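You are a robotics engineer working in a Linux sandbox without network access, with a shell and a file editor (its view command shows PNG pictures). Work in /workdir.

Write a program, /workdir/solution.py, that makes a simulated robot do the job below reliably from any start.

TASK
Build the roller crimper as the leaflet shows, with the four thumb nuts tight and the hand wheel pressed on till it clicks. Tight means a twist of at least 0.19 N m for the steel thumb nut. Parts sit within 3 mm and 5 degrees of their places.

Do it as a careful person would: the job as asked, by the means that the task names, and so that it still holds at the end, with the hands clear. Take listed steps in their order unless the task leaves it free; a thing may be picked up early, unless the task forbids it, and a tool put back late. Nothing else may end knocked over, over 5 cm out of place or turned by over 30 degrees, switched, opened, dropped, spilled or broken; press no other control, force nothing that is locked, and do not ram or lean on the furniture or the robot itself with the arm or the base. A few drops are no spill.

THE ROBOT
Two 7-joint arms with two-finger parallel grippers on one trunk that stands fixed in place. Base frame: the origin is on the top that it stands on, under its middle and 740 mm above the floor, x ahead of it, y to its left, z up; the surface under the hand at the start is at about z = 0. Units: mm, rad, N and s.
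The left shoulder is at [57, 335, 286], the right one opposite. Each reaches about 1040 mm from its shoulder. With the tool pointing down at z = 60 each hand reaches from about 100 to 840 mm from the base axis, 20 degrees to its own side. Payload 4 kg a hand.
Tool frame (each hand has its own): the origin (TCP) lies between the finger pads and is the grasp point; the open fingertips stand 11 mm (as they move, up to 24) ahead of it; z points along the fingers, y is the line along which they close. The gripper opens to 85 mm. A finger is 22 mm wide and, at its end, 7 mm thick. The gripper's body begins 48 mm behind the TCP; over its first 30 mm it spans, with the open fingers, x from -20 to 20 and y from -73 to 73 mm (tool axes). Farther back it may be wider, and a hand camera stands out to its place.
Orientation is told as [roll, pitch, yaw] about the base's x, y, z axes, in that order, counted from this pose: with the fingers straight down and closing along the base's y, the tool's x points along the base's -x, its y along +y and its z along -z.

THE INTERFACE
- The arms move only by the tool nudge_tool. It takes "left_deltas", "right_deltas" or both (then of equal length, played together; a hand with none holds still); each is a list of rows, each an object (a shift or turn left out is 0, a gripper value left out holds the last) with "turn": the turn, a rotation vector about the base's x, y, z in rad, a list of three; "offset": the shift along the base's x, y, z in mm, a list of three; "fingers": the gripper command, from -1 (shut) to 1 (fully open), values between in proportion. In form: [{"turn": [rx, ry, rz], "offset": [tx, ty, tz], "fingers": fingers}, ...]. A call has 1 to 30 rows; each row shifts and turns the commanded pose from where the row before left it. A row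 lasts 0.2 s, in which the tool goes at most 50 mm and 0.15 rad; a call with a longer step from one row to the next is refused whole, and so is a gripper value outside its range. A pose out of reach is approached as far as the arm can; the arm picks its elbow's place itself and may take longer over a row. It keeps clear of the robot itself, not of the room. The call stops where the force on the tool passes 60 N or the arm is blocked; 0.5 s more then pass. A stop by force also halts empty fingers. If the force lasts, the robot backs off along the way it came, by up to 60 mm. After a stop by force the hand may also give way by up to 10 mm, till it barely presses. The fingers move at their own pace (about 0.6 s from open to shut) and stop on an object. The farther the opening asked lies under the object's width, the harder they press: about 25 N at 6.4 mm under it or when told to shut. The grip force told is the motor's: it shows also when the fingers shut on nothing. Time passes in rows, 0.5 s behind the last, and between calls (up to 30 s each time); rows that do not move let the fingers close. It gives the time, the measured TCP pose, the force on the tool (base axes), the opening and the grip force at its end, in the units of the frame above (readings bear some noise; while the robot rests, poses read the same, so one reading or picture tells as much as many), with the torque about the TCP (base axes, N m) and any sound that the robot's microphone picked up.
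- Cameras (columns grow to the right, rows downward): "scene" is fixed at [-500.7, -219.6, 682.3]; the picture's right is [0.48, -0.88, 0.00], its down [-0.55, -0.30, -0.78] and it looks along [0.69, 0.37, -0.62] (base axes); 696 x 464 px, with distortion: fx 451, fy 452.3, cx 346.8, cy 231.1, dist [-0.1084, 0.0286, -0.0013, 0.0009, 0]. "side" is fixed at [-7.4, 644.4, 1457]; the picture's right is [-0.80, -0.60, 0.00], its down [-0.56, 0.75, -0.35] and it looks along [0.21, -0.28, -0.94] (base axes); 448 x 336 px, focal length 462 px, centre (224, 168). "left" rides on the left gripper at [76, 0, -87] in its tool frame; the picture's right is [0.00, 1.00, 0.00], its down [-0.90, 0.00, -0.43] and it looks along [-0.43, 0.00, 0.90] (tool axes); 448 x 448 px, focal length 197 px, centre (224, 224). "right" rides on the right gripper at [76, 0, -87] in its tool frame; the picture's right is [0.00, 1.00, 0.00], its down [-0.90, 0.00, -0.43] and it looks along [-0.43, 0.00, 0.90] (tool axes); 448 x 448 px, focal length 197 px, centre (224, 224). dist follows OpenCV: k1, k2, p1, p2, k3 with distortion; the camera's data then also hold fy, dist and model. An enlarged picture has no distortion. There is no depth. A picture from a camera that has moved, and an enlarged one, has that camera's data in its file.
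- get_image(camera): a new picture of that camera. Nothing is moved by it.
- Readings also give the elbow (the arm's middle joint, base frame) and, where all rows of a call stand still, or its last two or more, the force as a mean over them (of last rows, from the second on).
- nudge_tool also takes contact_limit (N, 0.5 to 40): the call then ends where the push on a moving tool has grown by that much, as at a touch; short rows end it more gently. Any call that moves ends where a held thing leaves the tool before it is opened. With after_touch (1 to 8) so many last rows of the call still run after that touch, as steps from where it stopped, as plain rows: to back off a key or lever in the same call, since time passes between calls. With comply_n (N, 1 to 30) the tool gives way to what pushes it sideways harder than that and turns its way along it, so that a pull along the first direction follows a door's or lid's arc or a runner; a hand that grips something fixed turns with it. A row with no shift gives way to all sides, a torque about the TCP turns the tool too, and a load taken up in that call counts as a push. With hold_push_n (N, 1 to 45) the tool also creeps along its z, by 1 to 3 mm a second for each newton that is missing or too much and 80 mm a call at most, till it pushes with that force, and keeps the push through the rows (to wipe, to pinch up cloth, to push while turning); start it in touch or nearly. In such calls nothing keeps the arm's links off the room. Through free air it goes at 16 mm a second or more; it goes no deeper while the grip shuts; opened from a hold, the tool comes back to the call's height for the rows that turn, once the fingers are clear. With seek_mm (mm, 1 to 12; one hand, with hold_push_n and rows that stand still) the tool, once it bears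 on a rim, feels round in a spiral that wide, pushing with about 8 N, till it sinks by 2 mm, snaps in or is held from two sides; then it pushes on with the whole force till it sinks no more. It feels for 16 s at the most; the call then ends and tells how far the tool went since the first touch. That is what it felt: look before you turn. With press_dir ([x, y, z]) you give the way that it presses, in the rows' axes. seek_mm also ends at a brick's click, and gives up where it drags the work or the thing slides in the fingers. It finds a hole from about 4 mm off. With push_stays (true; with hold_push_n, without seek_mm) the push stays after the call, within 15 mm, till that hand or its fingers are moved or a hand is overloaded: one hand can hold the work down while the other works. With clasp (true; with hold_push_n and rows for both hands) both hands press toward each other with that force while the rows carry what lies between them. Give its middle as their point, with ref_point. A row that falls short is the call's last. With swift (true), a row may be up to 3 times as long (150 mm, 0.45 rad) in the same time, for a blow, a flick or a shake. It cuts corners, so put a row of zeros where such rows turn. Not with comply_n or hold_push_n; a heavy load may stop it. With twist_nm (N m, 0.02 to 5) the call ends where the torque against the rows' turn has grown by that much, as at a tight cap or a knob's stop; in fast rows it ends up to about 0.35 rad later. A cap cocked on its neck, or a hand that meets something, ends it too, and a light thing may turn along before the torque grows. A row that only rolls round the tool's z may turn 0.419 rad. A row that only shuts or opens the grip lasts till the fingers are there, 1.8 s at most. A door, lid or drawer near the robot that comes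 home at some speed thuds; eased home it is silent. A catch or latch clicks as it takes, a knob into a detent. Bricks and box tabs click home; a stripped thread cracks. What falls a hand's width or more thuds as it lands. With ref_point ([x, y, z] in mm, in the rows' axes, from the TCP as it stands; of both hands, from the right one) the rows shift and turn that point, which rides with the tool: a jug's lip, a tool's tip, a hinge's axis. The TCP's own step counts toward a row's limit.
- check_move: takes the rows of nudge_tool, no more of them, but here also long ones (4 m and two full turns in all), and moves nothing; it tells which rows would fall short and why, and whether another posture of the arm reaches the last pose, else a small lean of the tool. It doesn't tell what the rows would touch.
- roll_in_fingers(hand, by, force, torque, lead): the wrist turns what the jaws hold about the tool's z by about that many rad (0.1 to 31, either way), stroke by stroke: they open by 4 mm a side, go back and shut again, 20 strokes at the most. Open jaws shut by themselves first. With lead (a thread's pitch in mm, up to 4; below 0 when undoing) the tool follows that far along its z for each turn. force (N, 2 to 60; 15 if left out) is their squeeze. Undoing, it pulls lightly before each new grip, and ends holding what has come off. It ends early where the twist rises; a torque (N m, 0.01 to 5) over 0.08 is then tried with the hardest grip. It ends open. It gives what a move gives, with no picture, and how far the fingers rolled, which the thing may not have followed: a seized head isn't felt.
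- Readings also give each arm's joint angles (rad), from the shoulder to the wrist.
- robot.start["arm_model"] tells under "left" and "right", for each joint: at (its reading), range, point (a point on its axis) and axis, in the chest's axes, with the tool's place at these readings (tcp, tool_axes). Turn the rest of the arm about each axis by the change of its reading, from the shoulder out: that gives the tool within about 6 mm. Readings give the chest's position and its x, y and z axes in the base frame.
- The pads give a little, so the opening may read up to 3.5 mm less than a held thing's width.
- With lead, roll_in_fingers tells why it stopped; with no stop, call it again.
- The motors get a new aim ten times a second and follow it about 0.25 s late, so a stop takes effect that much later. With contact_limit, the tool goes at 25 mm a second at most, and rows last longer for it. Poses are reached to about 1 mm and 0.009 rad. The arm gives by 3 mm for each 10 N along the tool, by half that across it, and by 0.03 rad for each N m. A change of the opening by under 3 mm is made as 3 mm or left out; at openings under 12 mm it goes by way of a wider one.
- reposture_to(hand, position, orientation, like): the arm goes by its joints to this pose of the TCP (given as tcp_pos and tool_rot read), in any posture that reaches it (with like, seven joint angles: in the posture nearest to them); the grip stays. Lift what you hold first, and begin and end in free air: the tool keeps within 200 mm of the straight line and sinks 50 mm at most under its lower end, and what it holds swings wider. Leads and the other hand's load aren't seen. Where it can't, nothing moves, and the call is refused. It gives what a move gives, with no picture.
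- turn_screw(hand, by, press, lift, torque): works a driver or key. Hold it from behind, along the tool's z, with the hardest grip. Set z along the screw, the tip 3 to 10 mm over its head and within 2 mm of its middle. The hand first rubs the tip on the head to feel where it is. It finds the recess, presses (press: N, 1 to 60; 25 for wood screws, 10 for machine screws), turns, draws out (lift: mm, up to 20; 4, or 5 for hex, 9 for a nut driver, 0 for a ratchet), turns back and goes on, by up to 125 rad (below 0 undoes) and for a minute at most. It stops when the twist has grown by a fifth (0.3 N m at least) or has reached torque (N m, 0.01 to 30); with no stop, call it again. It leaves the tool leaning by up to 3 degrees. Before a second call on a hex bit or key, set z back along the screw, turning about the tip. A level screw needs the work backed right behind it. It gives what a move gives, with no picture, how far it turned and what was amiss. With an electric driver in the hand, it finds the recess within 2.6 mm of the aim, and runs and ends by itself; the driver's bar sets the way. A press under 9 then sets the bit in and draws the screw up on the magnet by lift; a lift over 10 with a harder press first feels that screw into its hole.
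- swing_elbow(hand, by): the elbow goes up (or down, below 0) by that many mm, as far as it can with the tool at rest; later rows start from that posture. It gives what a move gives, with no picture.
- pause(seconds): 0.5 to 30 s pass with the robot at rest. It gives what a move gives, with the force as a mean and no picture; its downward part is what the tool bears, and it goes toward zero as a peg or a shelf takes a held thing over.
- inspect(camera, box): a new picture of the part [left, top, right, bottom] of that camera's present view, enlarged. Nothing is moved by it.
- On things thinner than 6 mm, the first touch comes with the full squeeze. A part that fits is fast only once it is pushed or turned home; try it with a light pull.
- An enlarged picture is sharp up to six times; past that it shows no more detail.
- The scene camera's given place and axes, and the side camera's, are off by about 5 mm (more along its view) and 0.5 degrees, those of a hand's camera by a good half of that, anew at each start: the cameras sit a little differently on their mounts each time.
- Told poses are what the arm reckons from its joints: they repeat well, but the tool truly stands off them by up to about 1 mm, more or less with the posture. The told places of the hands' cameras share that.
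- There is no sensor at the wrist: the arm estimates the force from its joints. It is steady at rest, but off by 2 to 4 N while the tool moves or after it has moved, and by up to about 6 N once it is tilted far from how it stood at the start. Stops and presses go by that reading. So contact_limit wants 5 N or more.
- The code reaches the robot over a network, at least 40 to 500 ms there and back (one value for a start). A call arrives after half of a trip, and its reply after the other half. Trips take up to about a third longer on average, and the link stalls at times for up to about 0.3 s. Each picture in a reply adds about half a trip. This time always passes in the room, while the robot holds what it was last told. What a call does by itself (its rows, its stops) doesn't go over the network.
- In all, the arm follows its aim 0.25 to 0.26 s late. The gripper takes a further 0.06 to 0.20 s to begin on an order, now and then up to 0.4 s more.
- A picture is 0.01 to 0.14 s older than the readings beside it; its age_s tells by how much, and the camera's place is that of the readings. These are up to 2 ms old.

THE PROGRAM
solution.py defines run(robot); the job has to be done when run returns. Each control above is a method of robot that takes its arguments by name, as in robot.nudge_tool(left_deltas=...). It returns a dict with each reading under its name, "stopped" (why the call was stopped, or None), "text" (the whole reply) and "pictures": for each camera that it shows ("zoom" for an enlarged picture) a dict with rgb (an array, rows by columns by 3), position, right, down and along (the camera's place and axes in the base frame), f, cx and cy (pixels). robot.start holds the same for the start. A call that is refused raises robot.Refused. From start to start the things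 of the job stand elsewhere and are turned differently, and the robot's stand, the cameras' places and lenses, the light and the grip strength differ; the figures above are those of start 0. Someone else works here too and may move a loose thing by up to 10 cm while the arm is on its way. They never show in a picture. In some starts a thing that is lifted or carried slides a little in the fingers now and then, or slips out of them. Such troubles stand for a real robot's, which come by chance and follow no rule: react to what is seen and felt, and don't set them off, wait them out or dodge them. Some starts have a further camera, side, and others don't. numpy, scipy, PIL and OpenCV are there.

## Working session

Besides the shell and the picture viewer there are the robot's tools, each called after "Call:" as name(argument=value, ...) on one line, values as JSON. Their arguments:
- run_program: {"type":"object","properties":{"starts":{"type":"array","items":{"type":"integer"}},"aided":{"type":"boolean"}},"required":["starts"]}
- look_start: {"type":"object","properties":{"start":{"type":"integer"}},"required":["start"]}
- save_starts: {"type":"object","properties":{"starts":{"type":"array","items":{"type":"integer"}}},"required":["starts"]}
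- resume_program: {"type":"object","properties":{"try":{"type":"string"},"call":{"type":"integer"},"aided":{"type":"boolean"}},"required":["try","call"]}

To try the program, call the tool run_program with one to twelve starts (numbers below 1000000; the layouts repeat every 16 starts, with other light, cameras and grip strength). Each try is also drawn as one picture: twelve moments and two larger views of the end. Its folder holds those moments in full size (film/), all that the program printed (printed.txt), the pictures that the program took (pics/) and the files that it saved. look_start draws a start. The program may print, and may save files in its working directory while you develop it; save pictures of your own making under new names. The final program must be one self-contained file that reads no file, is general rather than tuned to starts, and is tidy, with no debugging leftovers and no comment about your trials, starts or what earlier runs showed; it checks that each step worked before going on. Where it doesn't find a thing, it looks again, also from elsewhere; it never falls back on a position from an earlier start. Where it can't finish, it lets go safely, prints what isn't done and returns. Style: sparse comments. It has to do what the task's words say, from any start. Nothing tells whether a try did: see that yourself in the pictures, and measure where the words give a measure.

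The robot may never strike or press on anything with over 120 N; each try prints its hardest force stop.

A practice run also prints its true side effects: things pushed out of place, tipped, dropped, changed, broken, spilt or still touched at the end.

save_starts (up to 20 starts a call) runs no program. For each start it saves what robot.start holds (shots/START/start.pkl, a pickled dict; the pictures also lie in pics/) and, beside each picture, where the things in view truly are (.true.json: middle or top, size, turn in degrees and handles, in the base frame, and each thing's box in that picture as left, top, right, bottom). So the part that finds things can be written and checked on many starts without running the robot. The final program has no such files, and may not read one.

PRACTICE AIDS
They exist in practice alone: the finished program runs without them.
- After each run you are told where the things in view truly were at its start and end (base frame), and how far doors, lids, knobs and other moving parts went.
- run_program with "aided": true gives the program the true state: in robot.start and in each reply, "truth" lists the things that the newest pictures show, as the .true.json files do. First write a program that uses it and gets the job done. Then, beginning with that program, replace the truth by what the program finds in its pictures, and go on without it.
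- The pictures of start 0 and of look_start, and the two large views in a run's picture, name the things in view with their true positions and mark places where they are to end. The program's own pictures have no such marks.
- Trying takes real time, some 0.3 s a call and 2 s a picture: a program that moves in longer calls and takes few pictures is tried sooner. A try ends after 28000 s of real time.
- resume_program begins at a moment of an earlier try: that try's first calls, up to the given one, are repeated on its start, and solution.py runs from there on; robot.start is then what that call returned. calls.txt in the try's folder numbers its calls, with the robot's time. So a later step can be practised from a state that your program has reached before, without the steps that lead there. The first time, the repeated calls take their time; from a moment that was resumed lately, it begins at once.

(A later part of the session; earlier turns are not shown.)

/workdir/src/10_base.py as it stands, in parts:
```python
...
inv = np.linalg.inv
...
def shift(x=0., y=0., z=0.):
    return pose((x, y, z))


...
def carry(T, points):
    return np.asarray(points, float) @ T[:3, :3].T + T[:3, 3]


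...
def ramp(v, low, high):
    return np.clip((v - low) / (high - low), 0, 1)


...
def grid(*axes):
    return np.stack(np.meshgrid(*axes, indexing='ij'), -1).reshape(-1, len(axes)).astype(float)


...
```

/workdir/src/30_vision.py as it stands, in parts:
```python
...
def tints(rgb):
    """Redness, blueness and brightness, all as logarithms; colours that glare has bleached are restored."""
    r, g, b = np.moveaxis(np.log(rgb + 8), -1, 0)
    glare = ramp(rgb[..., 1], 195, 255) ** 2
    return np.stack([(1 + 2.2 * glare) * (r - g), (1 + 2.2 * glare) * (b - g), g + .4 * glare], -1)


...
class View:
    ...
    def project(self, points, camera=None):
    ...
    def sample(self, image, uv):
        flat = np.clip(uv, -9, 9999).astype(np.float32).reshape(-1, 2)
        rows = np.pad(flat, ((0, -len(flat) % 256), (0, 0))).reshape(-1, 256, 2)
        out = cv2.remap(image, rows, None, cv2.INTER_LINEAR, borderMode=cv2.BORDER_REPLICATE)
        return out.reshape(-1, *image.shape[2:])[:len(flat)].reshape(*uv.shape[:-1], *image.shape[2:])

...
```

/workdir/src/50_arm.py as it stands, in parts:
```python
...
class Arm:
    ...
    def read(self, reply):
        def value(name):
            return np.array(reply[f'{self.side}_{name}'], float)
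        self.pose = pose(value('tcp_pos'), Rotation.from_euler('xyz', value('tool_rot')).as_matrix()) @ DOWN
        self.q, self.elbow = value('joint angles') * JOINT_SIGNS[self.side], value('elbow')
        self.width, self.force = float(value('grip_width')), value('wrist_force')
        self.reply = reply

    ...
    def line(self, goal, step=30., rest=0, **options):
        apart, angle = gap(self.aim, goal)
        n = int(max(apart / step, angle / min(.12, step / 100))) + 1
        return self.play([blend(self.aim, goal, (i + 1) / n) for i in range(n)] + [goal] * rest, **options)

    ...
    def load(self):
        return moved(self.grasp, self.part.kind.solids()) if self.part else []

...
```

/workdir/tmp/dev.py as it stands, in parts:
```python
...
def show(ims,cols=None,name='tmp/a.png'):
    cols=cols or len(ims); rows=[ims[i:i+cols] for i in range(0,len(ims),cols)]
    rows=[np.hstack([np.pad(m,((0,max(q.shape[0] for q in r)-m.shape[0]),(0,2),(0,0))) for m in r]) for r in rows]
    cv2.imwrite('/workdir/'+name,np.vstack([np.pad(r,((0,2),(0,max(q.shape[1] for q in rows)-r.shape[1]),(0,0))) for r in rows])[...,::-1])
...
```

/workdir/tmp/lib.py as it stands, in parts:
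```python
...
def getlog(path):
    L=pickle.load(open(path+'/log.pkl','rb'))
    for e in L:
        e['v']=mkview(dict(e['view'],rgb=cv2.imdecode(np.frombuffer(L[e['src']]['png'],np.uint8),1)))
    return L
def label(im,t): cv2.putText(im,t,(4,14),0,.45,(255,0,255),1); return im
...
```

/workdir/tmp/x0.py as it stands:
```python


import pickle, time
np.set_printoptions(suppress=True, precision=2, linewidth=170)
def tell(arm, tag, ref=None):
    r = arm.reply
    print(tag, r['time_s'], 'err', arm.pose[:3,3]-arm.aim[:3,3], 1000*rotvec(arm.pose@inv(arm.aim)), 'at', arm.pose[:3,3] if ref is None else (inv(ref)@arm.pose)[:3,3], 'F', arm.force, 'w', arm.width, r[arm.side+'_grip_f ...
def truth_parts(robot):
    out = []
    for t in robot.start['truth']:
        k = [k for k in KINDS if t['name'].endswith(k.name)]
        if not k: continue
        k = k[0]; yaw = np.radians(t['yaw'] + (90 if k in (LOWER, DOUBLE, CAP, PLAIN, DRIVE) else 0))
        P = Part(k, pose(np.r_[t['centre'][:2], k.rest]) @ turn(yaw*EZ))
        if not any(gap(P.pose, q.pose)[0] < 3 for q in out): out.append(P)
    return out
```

View /workdir/tmp/a.png

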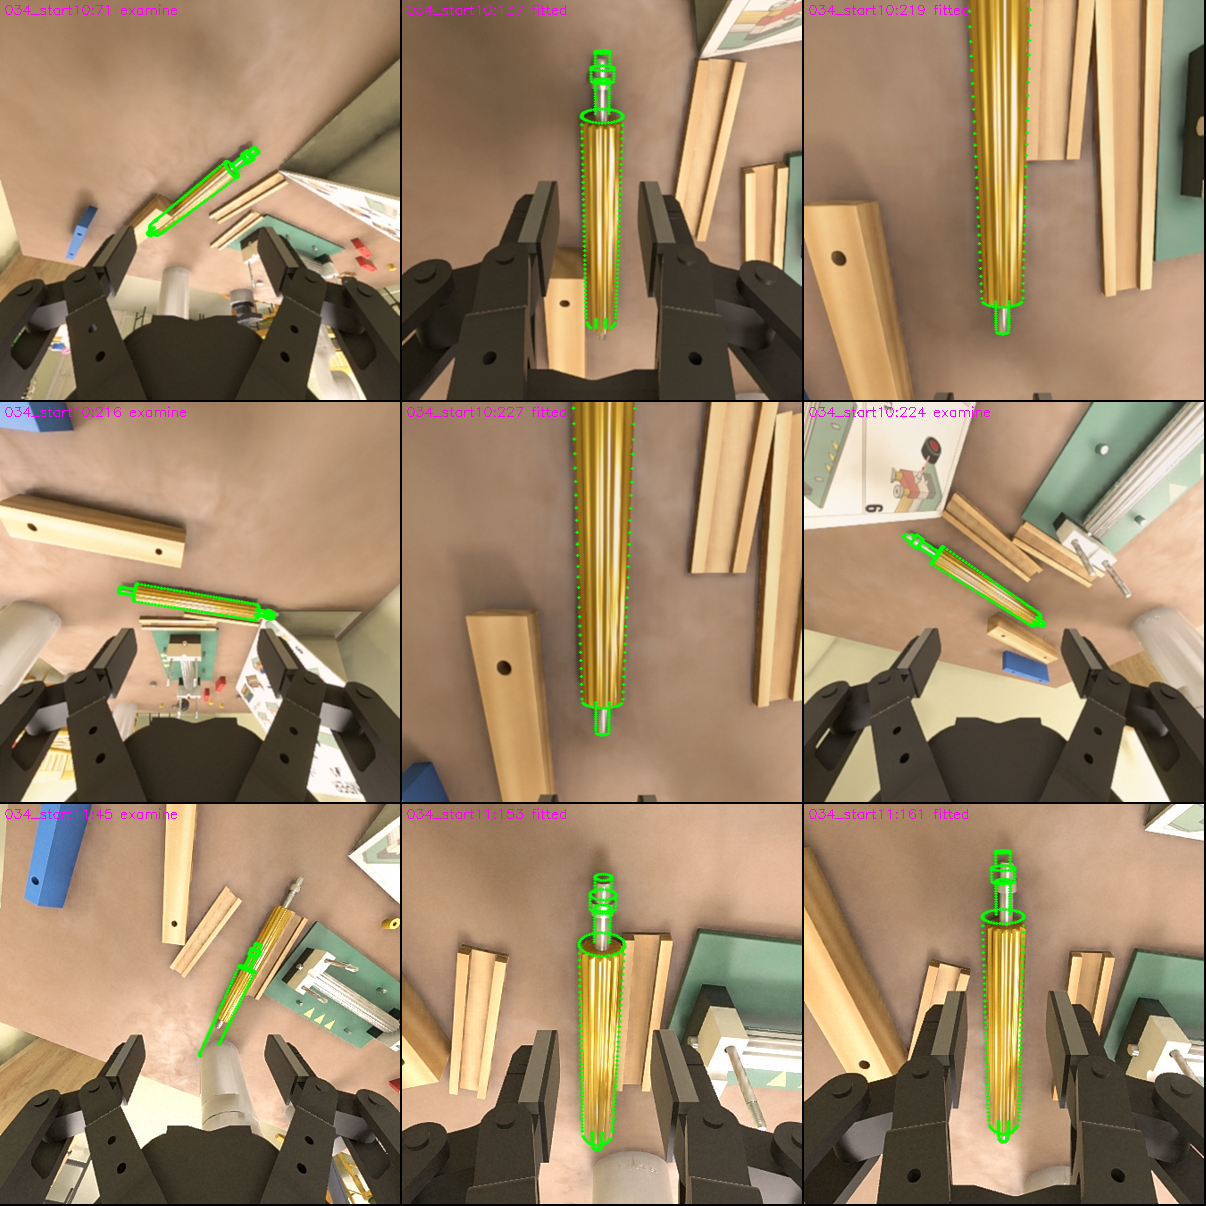

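```bash
cd /workdir && cat > tmp/t15.py <<'E'
exec(open('/workdir/tmp/lib.py').read())
ims=[];C={}
for a in sys.argv[1:]:
    r,i=a.split(':'); L=C.get(r) or getlog('runs/'+r); C[r]=L; v=L[int(i)]['v']
    t=tints(cv2.GaussianBlur(v.rgb,(0,0),.8))-v.table.astype(np.float32)
    b=-t[...,1]; bb=cv2.GaussianBlur(b,(0,0),1.5)
    m=cv2.applyColorMap((255*ramp(bb,0,1)).astype(np.uint8),cv2.COLORMAP_JET)[...,::-1]
    ims+= [cv2.resize(v.rgb.astype(np.uint8),(300,300),interpolation=cv2.INTER_AREA),cv2.resize(np.ascontiguousarray(m),(300,300),interpolation=cv2.INTER_AREA)]
show(ims,4)
E
python3 tmp/t15.py 034_start1:41 034_start1:43 034_start1:83 034_start10:216 034_start10:224 034_start11:45 034_start11:158 029_start8:96
```

```text
(no output)
```

View /workdir/tmp/a.png

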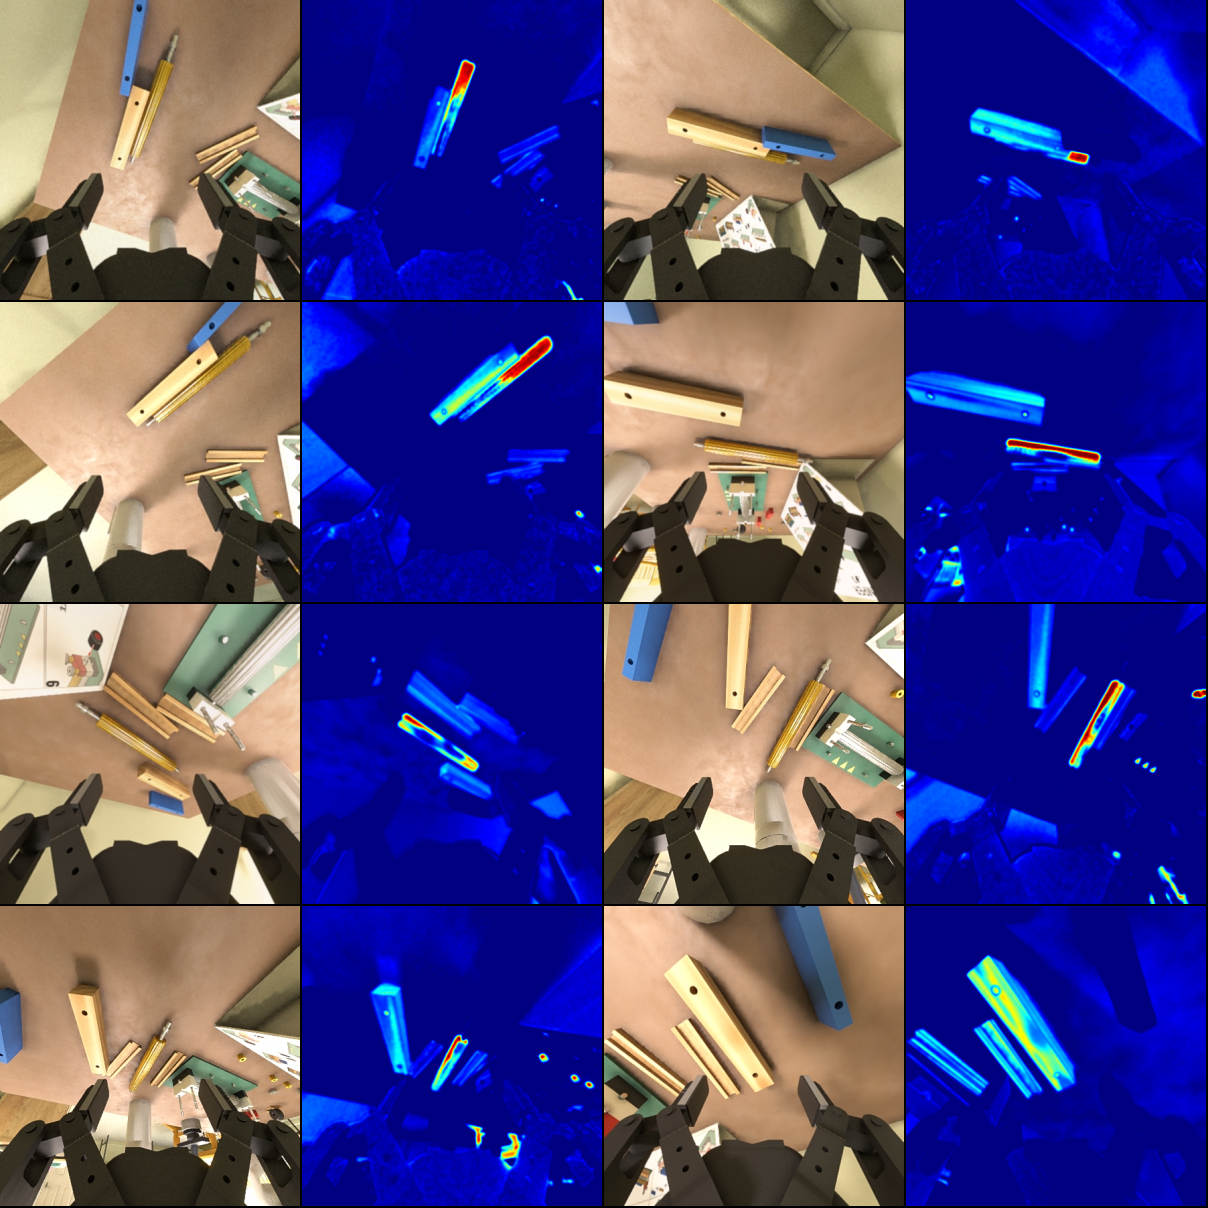

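```bash
cd /workdir && cat > tmp/t16.py <<'E'
exec(open('/workdir/tmp/lib.py').read())
run='029_start8'; L=getlog('runs/'+run); S=pickle.load(open(f'runs/{run}/states.pkl','rb')); s=S[max(S)]; ims=[]
T=s['cradles']['drive roller'][0]@shift(z=-7)
print(T)
for i,z in ((75,14),(77,14),(96,14),(97,14),(75,0),(77,0),(96,0),(97,0)):
    v=L[i]['v']; pts=carry(T,grid(np.arange(-100,100,1/3),np.arange(-40,40,1/3),[z]))
    im=np.ascontiguousarray(v.sample(v.rgb,v.project(pts)).reshape(600,240,3).transpose(1,0,2).astype(np.uint8))
    for x in (-80,80): cv2.line(im,(300+3*x,0),(300+3*x,20),(255,0,255))
    for y in (-20,-10,0,10,20): cv2.line(im,(0,120+3*y),(45,120+3*y),(255,0,255))
    ims.append(label(im,f'{i} z{z} eye {carry(inv(T),v.eye).round()}'))
show(ims,2)
E
python3 tmp/t16.py
```

```text
[[  1.     0.05  -0.   252.62]
 [ -0.05   1.     0.   191.69]
 [  0.     0.     1.    -0.  ]
 [  0.     0.     0.     1.  ]]
```

View /workdir/tmp/a.png

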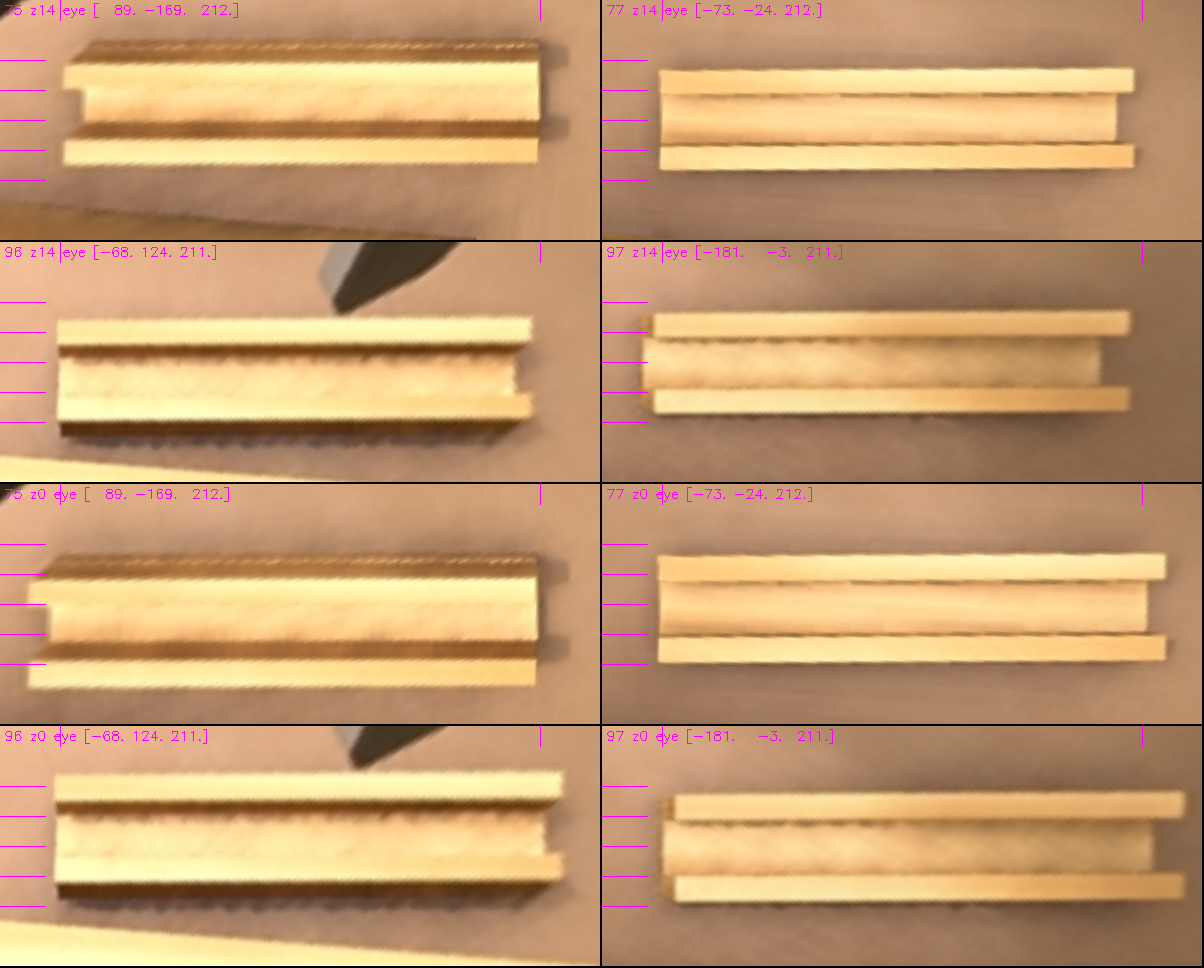

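```bash
cd /workdir && cat build.sh && wc -l src/*.py && cat src/10_base.py src/20_parts.py
```

```text
#!/bin/bash
# usage: build.sh [dev files appended]
cd /workdir; cat src/*.py "$@" > solution.py; python3 -c "compile(open('solution.py').read(),'s','exec')" && wc -l solution.py
   262 src/10_base.py
   196 src/20_parts.py
   317 src/30_vision.py
   243 src/40_find.py
   170 src/50_arm.py
   163 src/60_bench.py
   218 src/65_survey.py
   273 src/70_handle.py
   232 src/80_job.py
  2074 total
"""Builds the roller crimper of the leaflet with two arms and their hand cameras.

Poses are 4 x 4 matrices in mm. The plate's frame has its origin on the table under the middle of
the four studs, x toward the hand wheel's end and y toward the leaflet.
"""
import itertools
from collections import namedtuple
from contextlib import contextmanager
from dataclasses import dataclass
from functools import cached_property, lru_cache

import cv2
import numpy as np
from scipy.sparse.csgraph import dijkstra
from scipy.spatial.transform import Rotation

inv = np.linalg.inv
norm = np.linalg.norm
EX, EY, EZ = np.eye(3)


class Trouble(Exception):
    """A step did not work."""


class Astray(Trouble):
    """A part is not where it should be; place is where it was last."""

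    def __init__(self, message, place):
        super().__init__(message)
        self.place = place


class Lost(Trouble):
    """A part is nowhere to be seen, or out of reach."""


# ---------------------------------------------------------------- geometry

def pose(p=(0, 0, 0), R=np.eye(3)):
    T = np.eye(4)
    T[:3, :3], T[:3, 3] = R, p
    return T


def shift(x=0., y=0., z=0.):
    return pose((x, y, z))


def turn(vector):
    return pose(R=cv2.Rodrigues(np.array(vector, float))[0])


def twist(x):
    return pose(x[:3]) @ turn(x[3:])


def rotvec(T):
    return Rotation.from_matrix(T[:3, :3]).as_rotvec()


def carry(T, points):
    return np.asarray(points, float) @ T[:3, :3].T + T[:3, 3]


def unit(v):
    return v / np.maximum(norm(v, axis=-1, keepdims=True), 1e-9)


def ramp(v, low, high):
    return np.clip((v - low) / (high - low), 0, 1)


def about(point, T):
    """The motion T with its turn taken about a point."""
    return pose(point) @ T @ pose(-np.asarray(point))


def gap(A, B):
    """Distance and angle between two poses."""
    return norm(A[:3, 3] - B[:3, 3]), norm(rotvec(A @ inv(B)))


def blend(A, B, k):
    R = turn(k * rotvec(B @ inv(A)))[:3, :3] @ A[:3, :3]
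    return pose(A[:3, 3] + k * (B[:3, 3] - A[:3, 3]), R)


def grid(*axes):
    return np.stack(np.meshgrid(*axes, indexing='ij'), -1).reshape(-1, len(axes)).astype(float)


# A solid is (pose, half sizes, radius of the edges along its z): a box or a cylinder.

def box(centre, half, radius=0.):
    return pose(centre), np.array(half, float), radius


def rod(a, b, radius):
    a, b = np.array(a, float), np.array(b, float)
    z = unit(b - a)
    x = unit(np.cross(EY if abs(z[1]) < .9 else EX, z))
    T = pose((a + b) / 2, np.column_stack([x, np.cross(z, x), z]))
    return T, np.array([radius, radius, norm(b - a) / 2]), radius


def moved(T, solids):
    return [(T @ S, half, radius) for S, half, radius in solids]


def depths(local, half, radius):
    """Signed distances to a solid of points in its own frame."""
    x, y, z = np.moveaxis(np.abs(local) - half, -1, 0)
    x, y = x + radius, y + radius
    side = np.sqrt(np.maximum(x, 0) ** 2 + np.maximum(y, 0) ** 2) + np.minimum(np.maximum(x, y), 0) - radius
    return np.sqrt(np.maximum(side, 0) ** 2 + np.maximum(z, 0) ** 2) + np.minimum(np.maximum(side, z), 0)


def distance(solids, points):
    """Signed distance from each point to the nearest solid."""
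    return np.min([depths((points - T[:3, 3]) @ T[:3, :3], half, radius) for T, half, radius in solids], 0)


def hidden(solids, eye, points, grow=0.):
    """Which points have a solid between them and the eye."""
    out = np.zeros(len(points), bool)
    for T, half, radius in solids:
        o, d = (eye - T[:3, 3]) @ T[:3, :3], (points - eye) @ T[:3, :3] + 1e-9
        a, b = (-half - grow - o) / d, (half + grow - o) / d
        near, far = np.minimum(a, b), np.maximum(a, b)
        near, far = np.maximum(near.max(1), 0), np.minimum(far.min(1), 1)
        hit = near < far
        if radius:
            k = np.clip(-(d[:, :2] @ o[:2]) / (d[:, :2] ** 2).sum(1), near, far)
            hit &= norm(o[:2] + k[:, None] * d[:, :2], axis=1) < radius + grow
        out |= hit
    return out


def at_height(ray, z):
    """Where a line of sight (origin, direction) is at this height."""
    origin, way = ray
    return origin + np.multiply.outer((z - origin[2]) / way[2], way)


def hull_points(solid, grow=0.):
    T, half, radius = solid
    if not radius:
        return carry(T, grid(*[(-h, h) for h in half + grow]))
    angles, r, h = np.arange(16) * np.pi / 8, radius + grow, half[2] + grow
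    return carry(T, [(r * np.cos(a), r * np.sin(a), z) for a in angles for z in (-h, h)])


def beads(solids):
    """Spheres (x, y, z, r) that fill the solids."""
    out = []
    for T, half, radius in solids:
        r = radius if radius and half[2] > radius / 3 else min(half.min(), 14)
        spans = np.maximum(half - r, 0)
        points = grid(*[np.linspace(-s, s, int(np.ceil(2 * s / max(r, 6) - .15)) + 1) if s > 1 else [0]
                        for s in spans])
        out.append(np.c_[carry(T, points), np.full(len(points), r)])
    return np.vstack(out)


def spacing(solids, spheres, T=np.eye(4)):
    """The least gap between the solids and the spheres, these carried by T."""
    frames, halves, radii = (np.array(column) for column in zip(*solids))
    points, sizes = carry(T, spheres[:, :3]), spheres[:, 3]
    middle = points.mean(0)
    bounds = depths(np.einsum('ni,nij->nj', middle - frames[:, :3, 3], frames[:, :3, :3]), halves, radii)
    bounds -= (norm(points - middle, axis=1) + sizes).max()
    low, high = (points - sizes[:, None]).min(0), (points + sizes[:, None]).max(0)
    outside = np.abs(frames[:, :3, 3] - (low + high) / 2) - (high - low) / 2 - \
        np.einsum('nij,nj->ni', np.abs(frames[:, :3, :3]), halves)
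    bounds, least = np.maximum(bounds, outside.max(1)), np.inf
    for i in np.argsort(bounds):
        if bounds[i] >= least:
            break
        least = min(least, (depths((points - frames[i, :3, 3]) @ frames[i, :3, :3], halves[i], radii[i]) - sizes).min())
    return least


# ---------------------------------------------------------------- the robot's build

DOWN = pose(R=np.diag([-1., 1, -1]))
UPPER_ARM, FOREARM, WRIST = 420.8, 314.3, 309.5
SHOULDERS = {'left': np.array([60, 330, 285.8]), 'right': np.array([60, -330, 285.8])}
JOINT_SIGNS = {'left': np.array([-1, 1, 1, 1, 1, 1, 1]), 'right': np.array([1, 1, -1, 1, -1, 1, -1])}
JOINT_LIMITS = np.array([2.95, 2.1, 3, 2.47, 2, 1.98, 2.8])
LENS = pose((76.4, 0, -86.8), np.column_stack([EY, unit(np.array([-.9028, 0, -.43])),
                                               unit(np.array([-.43, 0, .9028]))]))
FOCAL, PIXELS = 196.6, 448
POST = [rod((0, 0, 0), (0, 0, 92), 49), box((-18, 0, 101), (96, 31, 14)), rod((-82, 0, 88), (-82, 0, 128), 33),
        rod((0, 0, 110), (-170, 0, 730), 19), rod((-168, 0, 720), (-168, 0, 890), 23),
        box((-130, 0, 850), (70, 110, 65))]


def column(side):
    x, y, z = SHOULDERS[side]
    return [rod((x, y, 0), (x, y, z + 45), 47), box((x - 40, y, 45), (18, 30, 45))]


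def fingertip(width):
    """How far the fingertips stand ahead of the TCP."""
    return np.interp(width, [0, 17, 30, 42, 53, 64, 75, 85], [24, 24.3, 23.6, 22.4, 20.6, 18.1, 14.8, 11])


def fingers(width):
    tip, w = fingertip(width), width / 2
    solids = [box((0, 0, -76), (20, 42, 28))]
    for s in (-1, 1):
        solids += [box((0, s * (w + 3.5), tip - 19), (11, 3.5, 19)), box((0, s * (w + 8), tip - 25), (9, 5.5, 19)),
                   box((0, s * (w + 16), tip - 52), (14, 16, 11)),
                   box((0, s * (46 + .13 * width), -68), (14, 19, 24))]
        root, end = np.array([0, 13.2 * s, -77.5]), np.array([0, s * (w + 7.7), tip - 44.5])
        solids.append((pose((root + end) / 2, np.column_stack([EX, np.cross(unit(end - root), EX), unit(end - root)])),
                       np.array([19.5, 6, norm(end - root) / 2 + 6]), 0))
    return solids


def gripper(width):
    return fingers(width) + [
        rod((0, 0, -102), (0, 0, -178), 38), box((-42, 0, -101), (13, 13, 19)), box((80, 0, -99), (19, 14, 19)),
        box((52, 0, -114), (16, 9, 9)), rod((0, 0, -140), (0, 0, -355), 46), box((52, 0, -172), (28, 46, 24))]


@lru_cache(None)
def hand(width, corners=False):
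    """The gripper as spheres, and as points at the corners of its fingers."""
    points = np.vstack([hull_points(solid) for solid in fingers(width)[1:]])
    return np.r_[beads(gripper(width)), np.c_[points, np.zeros(len(points))][:None if corners else 0]]


def joints(side, T):
    """Joint angles for a tool pose with the elbow up, or None out of reach."""
    w = T[:3, 3] - WRIST * T[:3, 2] - SHOULDERS[side]
    bend = (w @ w - UPPER_ARM ** 2 - FOREARM ** 2) / (2 * UPPER_ARM * FOREARM)
    if abs(bend) > .95:
        return None
    q1, q4 = np.arctan2(w[1], w[0]), np.arccos(bend)
    q2 = np.arctan2(norm(w[:2]), w[2]) - np.arctan2(FOREARM * np.sin(q4), UPPER_ARM + FOREARM * bend)
    M = inv(turn(q1 * EZ) @ turn((q2 + q4) * EY)) @ T
    s = 1 if M[0, 2] >= 0 else -1
    return np.array([q1, q2, 0, q4, np.arctan2(s * M[1, 2], s * M[0, 2]), s * np.arccos(np.clip(M[2, 2], -1, 1)),
                     np.arctan2(-s * M[2, 1], s * M[2, 0])])


def in_reach(q):
    return q is not None and (np.abs(q) <= JOINT_LIMITS).all()


def chain(side, q):
    """Elbow and tool pose at these joint angles."""
    A = pose(SHOULDERS[side]) @ turn(q[0] * EZ) @ turn(q[1] * EY) @ turn(q[2] * EZ) @ shift(z=UPPER_ARM)
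    B = A @ turn(q[3] * EY) @ shift(z=FOREARM) @ turn(q[4] * EZ) @ turn(q[5] * EY)
    return A[:3, 3], B @ turn((q[6] + np.pi) * EZ) @ shift(z=WRIST)


def links(side, elbow, T):
    wrist = T[:3, 3] - WRIST * T[:3, 2]
    return [rod(SHOULDERS[side], elbow + 45 * unit(elbow - SHOULDERS[side]), 55), rod(elbow, wrist, 50)]


# ---------------------------------------------------------------- the kit

PLATE_TOP, STUD_TOP, PIN_TOP, STUB_END = 10., 122., 24., 156.
STUDS = [(x, y) for x in (-122, 122) for y in (-25, 25)]
PINS = [(-70, -54), (70, -54), (-50, 45), (50, 45)]
TABLETOP = box((0, 0, -50), (2000, 2000, 50))
SLAB = box((0, 0, PLATE_TOP / 2), (145, 75, PLATE_TOP / 2))
PEGS = [rod((x, y, 0), (x, y, top), 3) for places, top in ((STUDS, STUD_TOP), (PINS, PIN_TOP)) for x, y in places]
MARKS = [rod((x, -62, 0), (x, -62, PLATE_TOP), 8) for x in (-30, 0, 30)]
LEAFLET_SIZE, LEAFLET_SLOPE = (420, 297), np.radians(60)
TILTS = (0, .1, -.1, .2, -.2, .3, -.3, .4, -.4, .6, -.6, .8, -.8)


@dataclass(frozen=True)
class Kind:
    """A kind of part, about its middle: x is the length or the lying axis, z is up as it is fitted.

    rest is the height of its middle as it is laid out; bite is how far the fingertips go below its top.
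    """
    name: str
    count: int
    form: str
    size: tuple
    colour: str
    rest: float
    bite: float
    holes: tuple = ()
    bore: float = 3.6
    grooves: tuple = ()

    @property
    def half(self):
        return np.array(self.size) / 2

    @property
    def axis(self):
        return EZ if self.form == 'ring' else EX

    @property
    def cradled(self):
        return self.form in ('roller', 'wheel')

    def solids(self):
        if self.form == 'bar':
            return [box((0, 0, 0), self.half)]
        return [rod(a * self.axis, b * self.axis, r) for a, b, r in self.sections()]

    def symmetries(self):
        count = 18 if self.form == 'ring' else 1 if self is DRIVE or self is WHEEL else 2
        return [turn(2 * np.pi * i / count * EZ) for i in range(count)]

    def depth(self, direction, start=0.):
        """How far its surface is from its middle, or from start, in one of its own directions."""
        k = np.arange(0, 120, .1)
        return k[np.argmax(distance(self.solids(), start + k[:, None] * direction) > -.01)]

    def face(self, up):
        """Of its own directions that can point up while it rests, the nearest to this one."""
        if self.form == 'bar':
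            return np.sign(up) * (np.arange(3) == np.abs(up).argmax())
        along = up @ self.axis
        return np.sign(along) * self.axis if abs(along) > .7 else unit(up - along * self.axis)

    def turns(self, up):
        """How many quarter turns in the hand set it the right way up, when this direction points up."""
        x, y, z = self.face(up)
        if self.cradled:
            return int(abs(x) > .5)
        return 0 if z > .5 else 2 if z < -.5 or (abs(y) > .5 and self.size[0] > 70) else 1

    def laid(self, T, level=0., up=None):
        """The pose nearest to T in which it rests on a level."""
        up = self.face(T[2, :3] if up is None else up)
        now = T[:3, :3] @ up
        R = turn(np.arccos(np.clip(now[2], -1, 1)) * unit(np.cross(now, EZ))) @ pose(R=T[:3, :3])
        return shift(*T[:2, 3], level + self.depth(-up)) @ R

    def tidy(self, T):
        """The same pose, with a roller or wheel spun about its axis till its z points up."""
        return T @ turn(-np.arctan2(T[2, 1], T[2, 2]) * EX) if self.cradled and abs(T[2, 0]) < .9 else T

    def outline(self, eye):
        return part_outline(self, eye)

    def sections(self):
        """The cylinders of a round part as (from, to, radius), the main one first."""
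        x, y, z = self.half
        if self is NUT:
            return [(-3.4, z, y), (-z, 0, 7.8)]
        if self.form != 'roller':
            return [(-x, x, y)]
        shaft = [(x, 136, 5), (136, 145, 8), (145, STUB_END, 5)] if self.colour == 'gold' else [(x, 136, 5)]
        return [(-x, x, y), (-136, -x, 5)] + shaft


LOWER = Kind('lower bearing block', 2, 'bar', (70, 18, 26), 'black', 13, 12.5, (-25, 25), grooves=(1,))
DOUBLE = Kind('double bearing block', 2, 'bar', (70, 18, 30), 'white', 15, 11.5, (-25, 25), grooves=(1, -1))
CAP = Kind('bearing cap', 2, 'bar', (70, 18, 28), 'red', 14, 10.5, (-25, 25), grooves=(-1,))
TABLE = Kind('feed table', 1, 'bar', (200, 36, 40), 'wood', 20, 12, (-70, 70), 4.4)
STOP = Kind('depth stop', 1, 'bar', (160, 18, 52), 'blue', 26, 16, (-50, 50), 4.6)
BUSH = Kind('spring bush', 4, 'ring', (16, 16, 16), 'yellow', 8, 13, (0,))
NUT = Kind('thumb nut', 4, 'ring', (25, 25, 14), 'steel', 7, 11.5, (0,), 3.3)
PLAIN = Kind('plain roller', 1, 'roller', (220, 30.5, 30.5), 'steel', 23.3, 23)
DRIVE = Kind('drive roller', 1, 'roller', (220, 30.5, 30.5), 'gold', 23.3, 23)
WHEEL = Kind('hand wheel', 1, 'wheel', (23.6, 46.2, 46.2), 'black', 30.3, 33)


def block_seats(z):
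    return [shift(x, 0, PLATE_TOP + z) @ turn(np.pi / 2 * EZ) for x in (-122, 122)]


def ring_seats(z):
    return [shift(x, y, PLATE_TOP + z) for x, y in STUDS]


# The leaflet's steps in their order, with the seats in the plate's frame.
SEATS = {LOWER: block_seats(13), PLAIN: [shift(z=PLATE_TOP + 26)], DOUBLE: block_seats(41),
         DRIVE: [shift(z=PLATE_TOP + 56)], CAP: block_seats(70), BUSH: ring_seats(92), NUT: ring_seats(107),
         WHEEL: [shift(156, 0, PLATE_TOP + 56)], TABLE: [shift(0, -54, PLATE_TOP + 20)],
         STOP: [shift(0, 45, PLATE_TOP + 26)]}


@dataclass(eq=False)
class Part:
    kind: Kind
    pose: np.ndarray
    score: float = 1.
    askew: bool = False

    @property
    def upright(self):
        return not self.askew and not self.kind.turns(self.pose[2, :3])

    def solids(self):
        return moved(self.pose, self.kind.solids())

    def cradle(self):
        half = (82, 21, 7) if self.kind.form == 'roller' else (19, 25, 7)
        return moved(self.pose, [box((0, 0, 7 - self.kind.rest), half)])[0]

    def overlaps(self, other):
        if gap(self.pose, other.pose)[0] > self.kind.half[0] + other.kind.half[0] + 20:
            return False
        return spacing(self.solids()[:1], beads(other.solids()[:1])) < -1


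def closing_lines(kind, up):
    """Directions in the part's frame along which the fingers could close on it."""
    if kind.form == 'bar':
        lines = [*np.eye(3), *-np.eye(3)]
    else:
        along = abs(up @ kind.axis)
        side = unit(np.cross(up, kind.axis)) if along < .99 else EY
        count = 24 if along > .7 else 2
        lines = [carry(turn(2 * np.pi * i / count * kind.axis), side) for i in range(count)] + [kind.axis, -kind.axis]
    return [y for y in lines if kind.depth(y) < 36 and abs(y @ up) < .72]


PADS = grid((-10, -7, -3.5, 0, 3.5, 7, 10), (-.5, .5), np.arange(-33, -2, 3))


def pinches(kind, tip, width):
    """Whether both pads bear on the part, with the fingertips at this pose in its frame."""
    gaps = distance(kind.solids(), carry(tip, PADS * [1, width, 1])).reshape(7, 2, -1)
    return gaps.min() > -1 and (gaps[1:-1].min((0, 2)) < .5).all()


def grasps(part):
    """Ways to hold a part: (tool pose in its frame, width, cost, whether it serves to lift, turn or drag it)."""
    kind, up = part.kind, part.pose[2, :3]
    for y in closing_lines(kind, up):
        z = unit(up - y * (y @ up))
        x = np.cross(y, z)
        frame, options = pose(R=np.column_stack([x, y, z])), []
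        long = bool(kind.size[0] > 60 and abs(x[0]) > .5)
        end = kind.half[0] + (13 if kind.form == 'roller' else -12)
        for along in [0, 6, -6, 12, -12] + [24, -24] * long + [end, -end] * (long and kind.size[0] > 100):
            centre = along * (EX if long else x)
            width, top = 2 * kind.depth(y, centre * long), kind.depth(z, centre * long)
            low = -3 if part.askew else max(top - (kind.bite if part.upright else 22), 2.5 - top)
            for tilt, level in itertools.product(TILTS, {low, max(low, -3), max(low, top - 7)}):
                s, c = np.sin(tilt), np.cos(tilt)
                tip = pose(centre) @ frame @ shift(-16 * s * c, 0, level + 11 * abs(s))
                cost = 3 * abs(tilt) + .25 * (level - low) + min(abs(along) * (.2 if long else .4), 15)
                options.append((tip, tilt, width, cost, 'drag' if abs(along) > 40 else 'lift'))
        for tilt in (.82, .97, 1.12, -.45, -.6, -.75):
            side, s, c = np.sign(tilt), np.sin(abs(tilt)), np.cos(tilt)
            if not part.askew and kind.turns(side * x) < kind.turns(up):
                tip = shift(side * (11 * c - min(kind.depth(x) - 2, 12)), 0, 11 * s - min(kind.depth(z) - 2, 12))
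                options.append((frame @ tip, tilt, 2 * kind.depth(y), 3 * min(abs(tilt - .97), abs(tilt + .6)), 'turn'))
        for tip, tilt, width, cost, use in options:
            tip = tip @ DOWN @ turn(tilt * EY)
            if pinches(kind, tip, width):
                yield tip @ shift(z=-fingertip(width)), width, cost + 2 * (width > 60) + 4 * abs(y @ up), use
```

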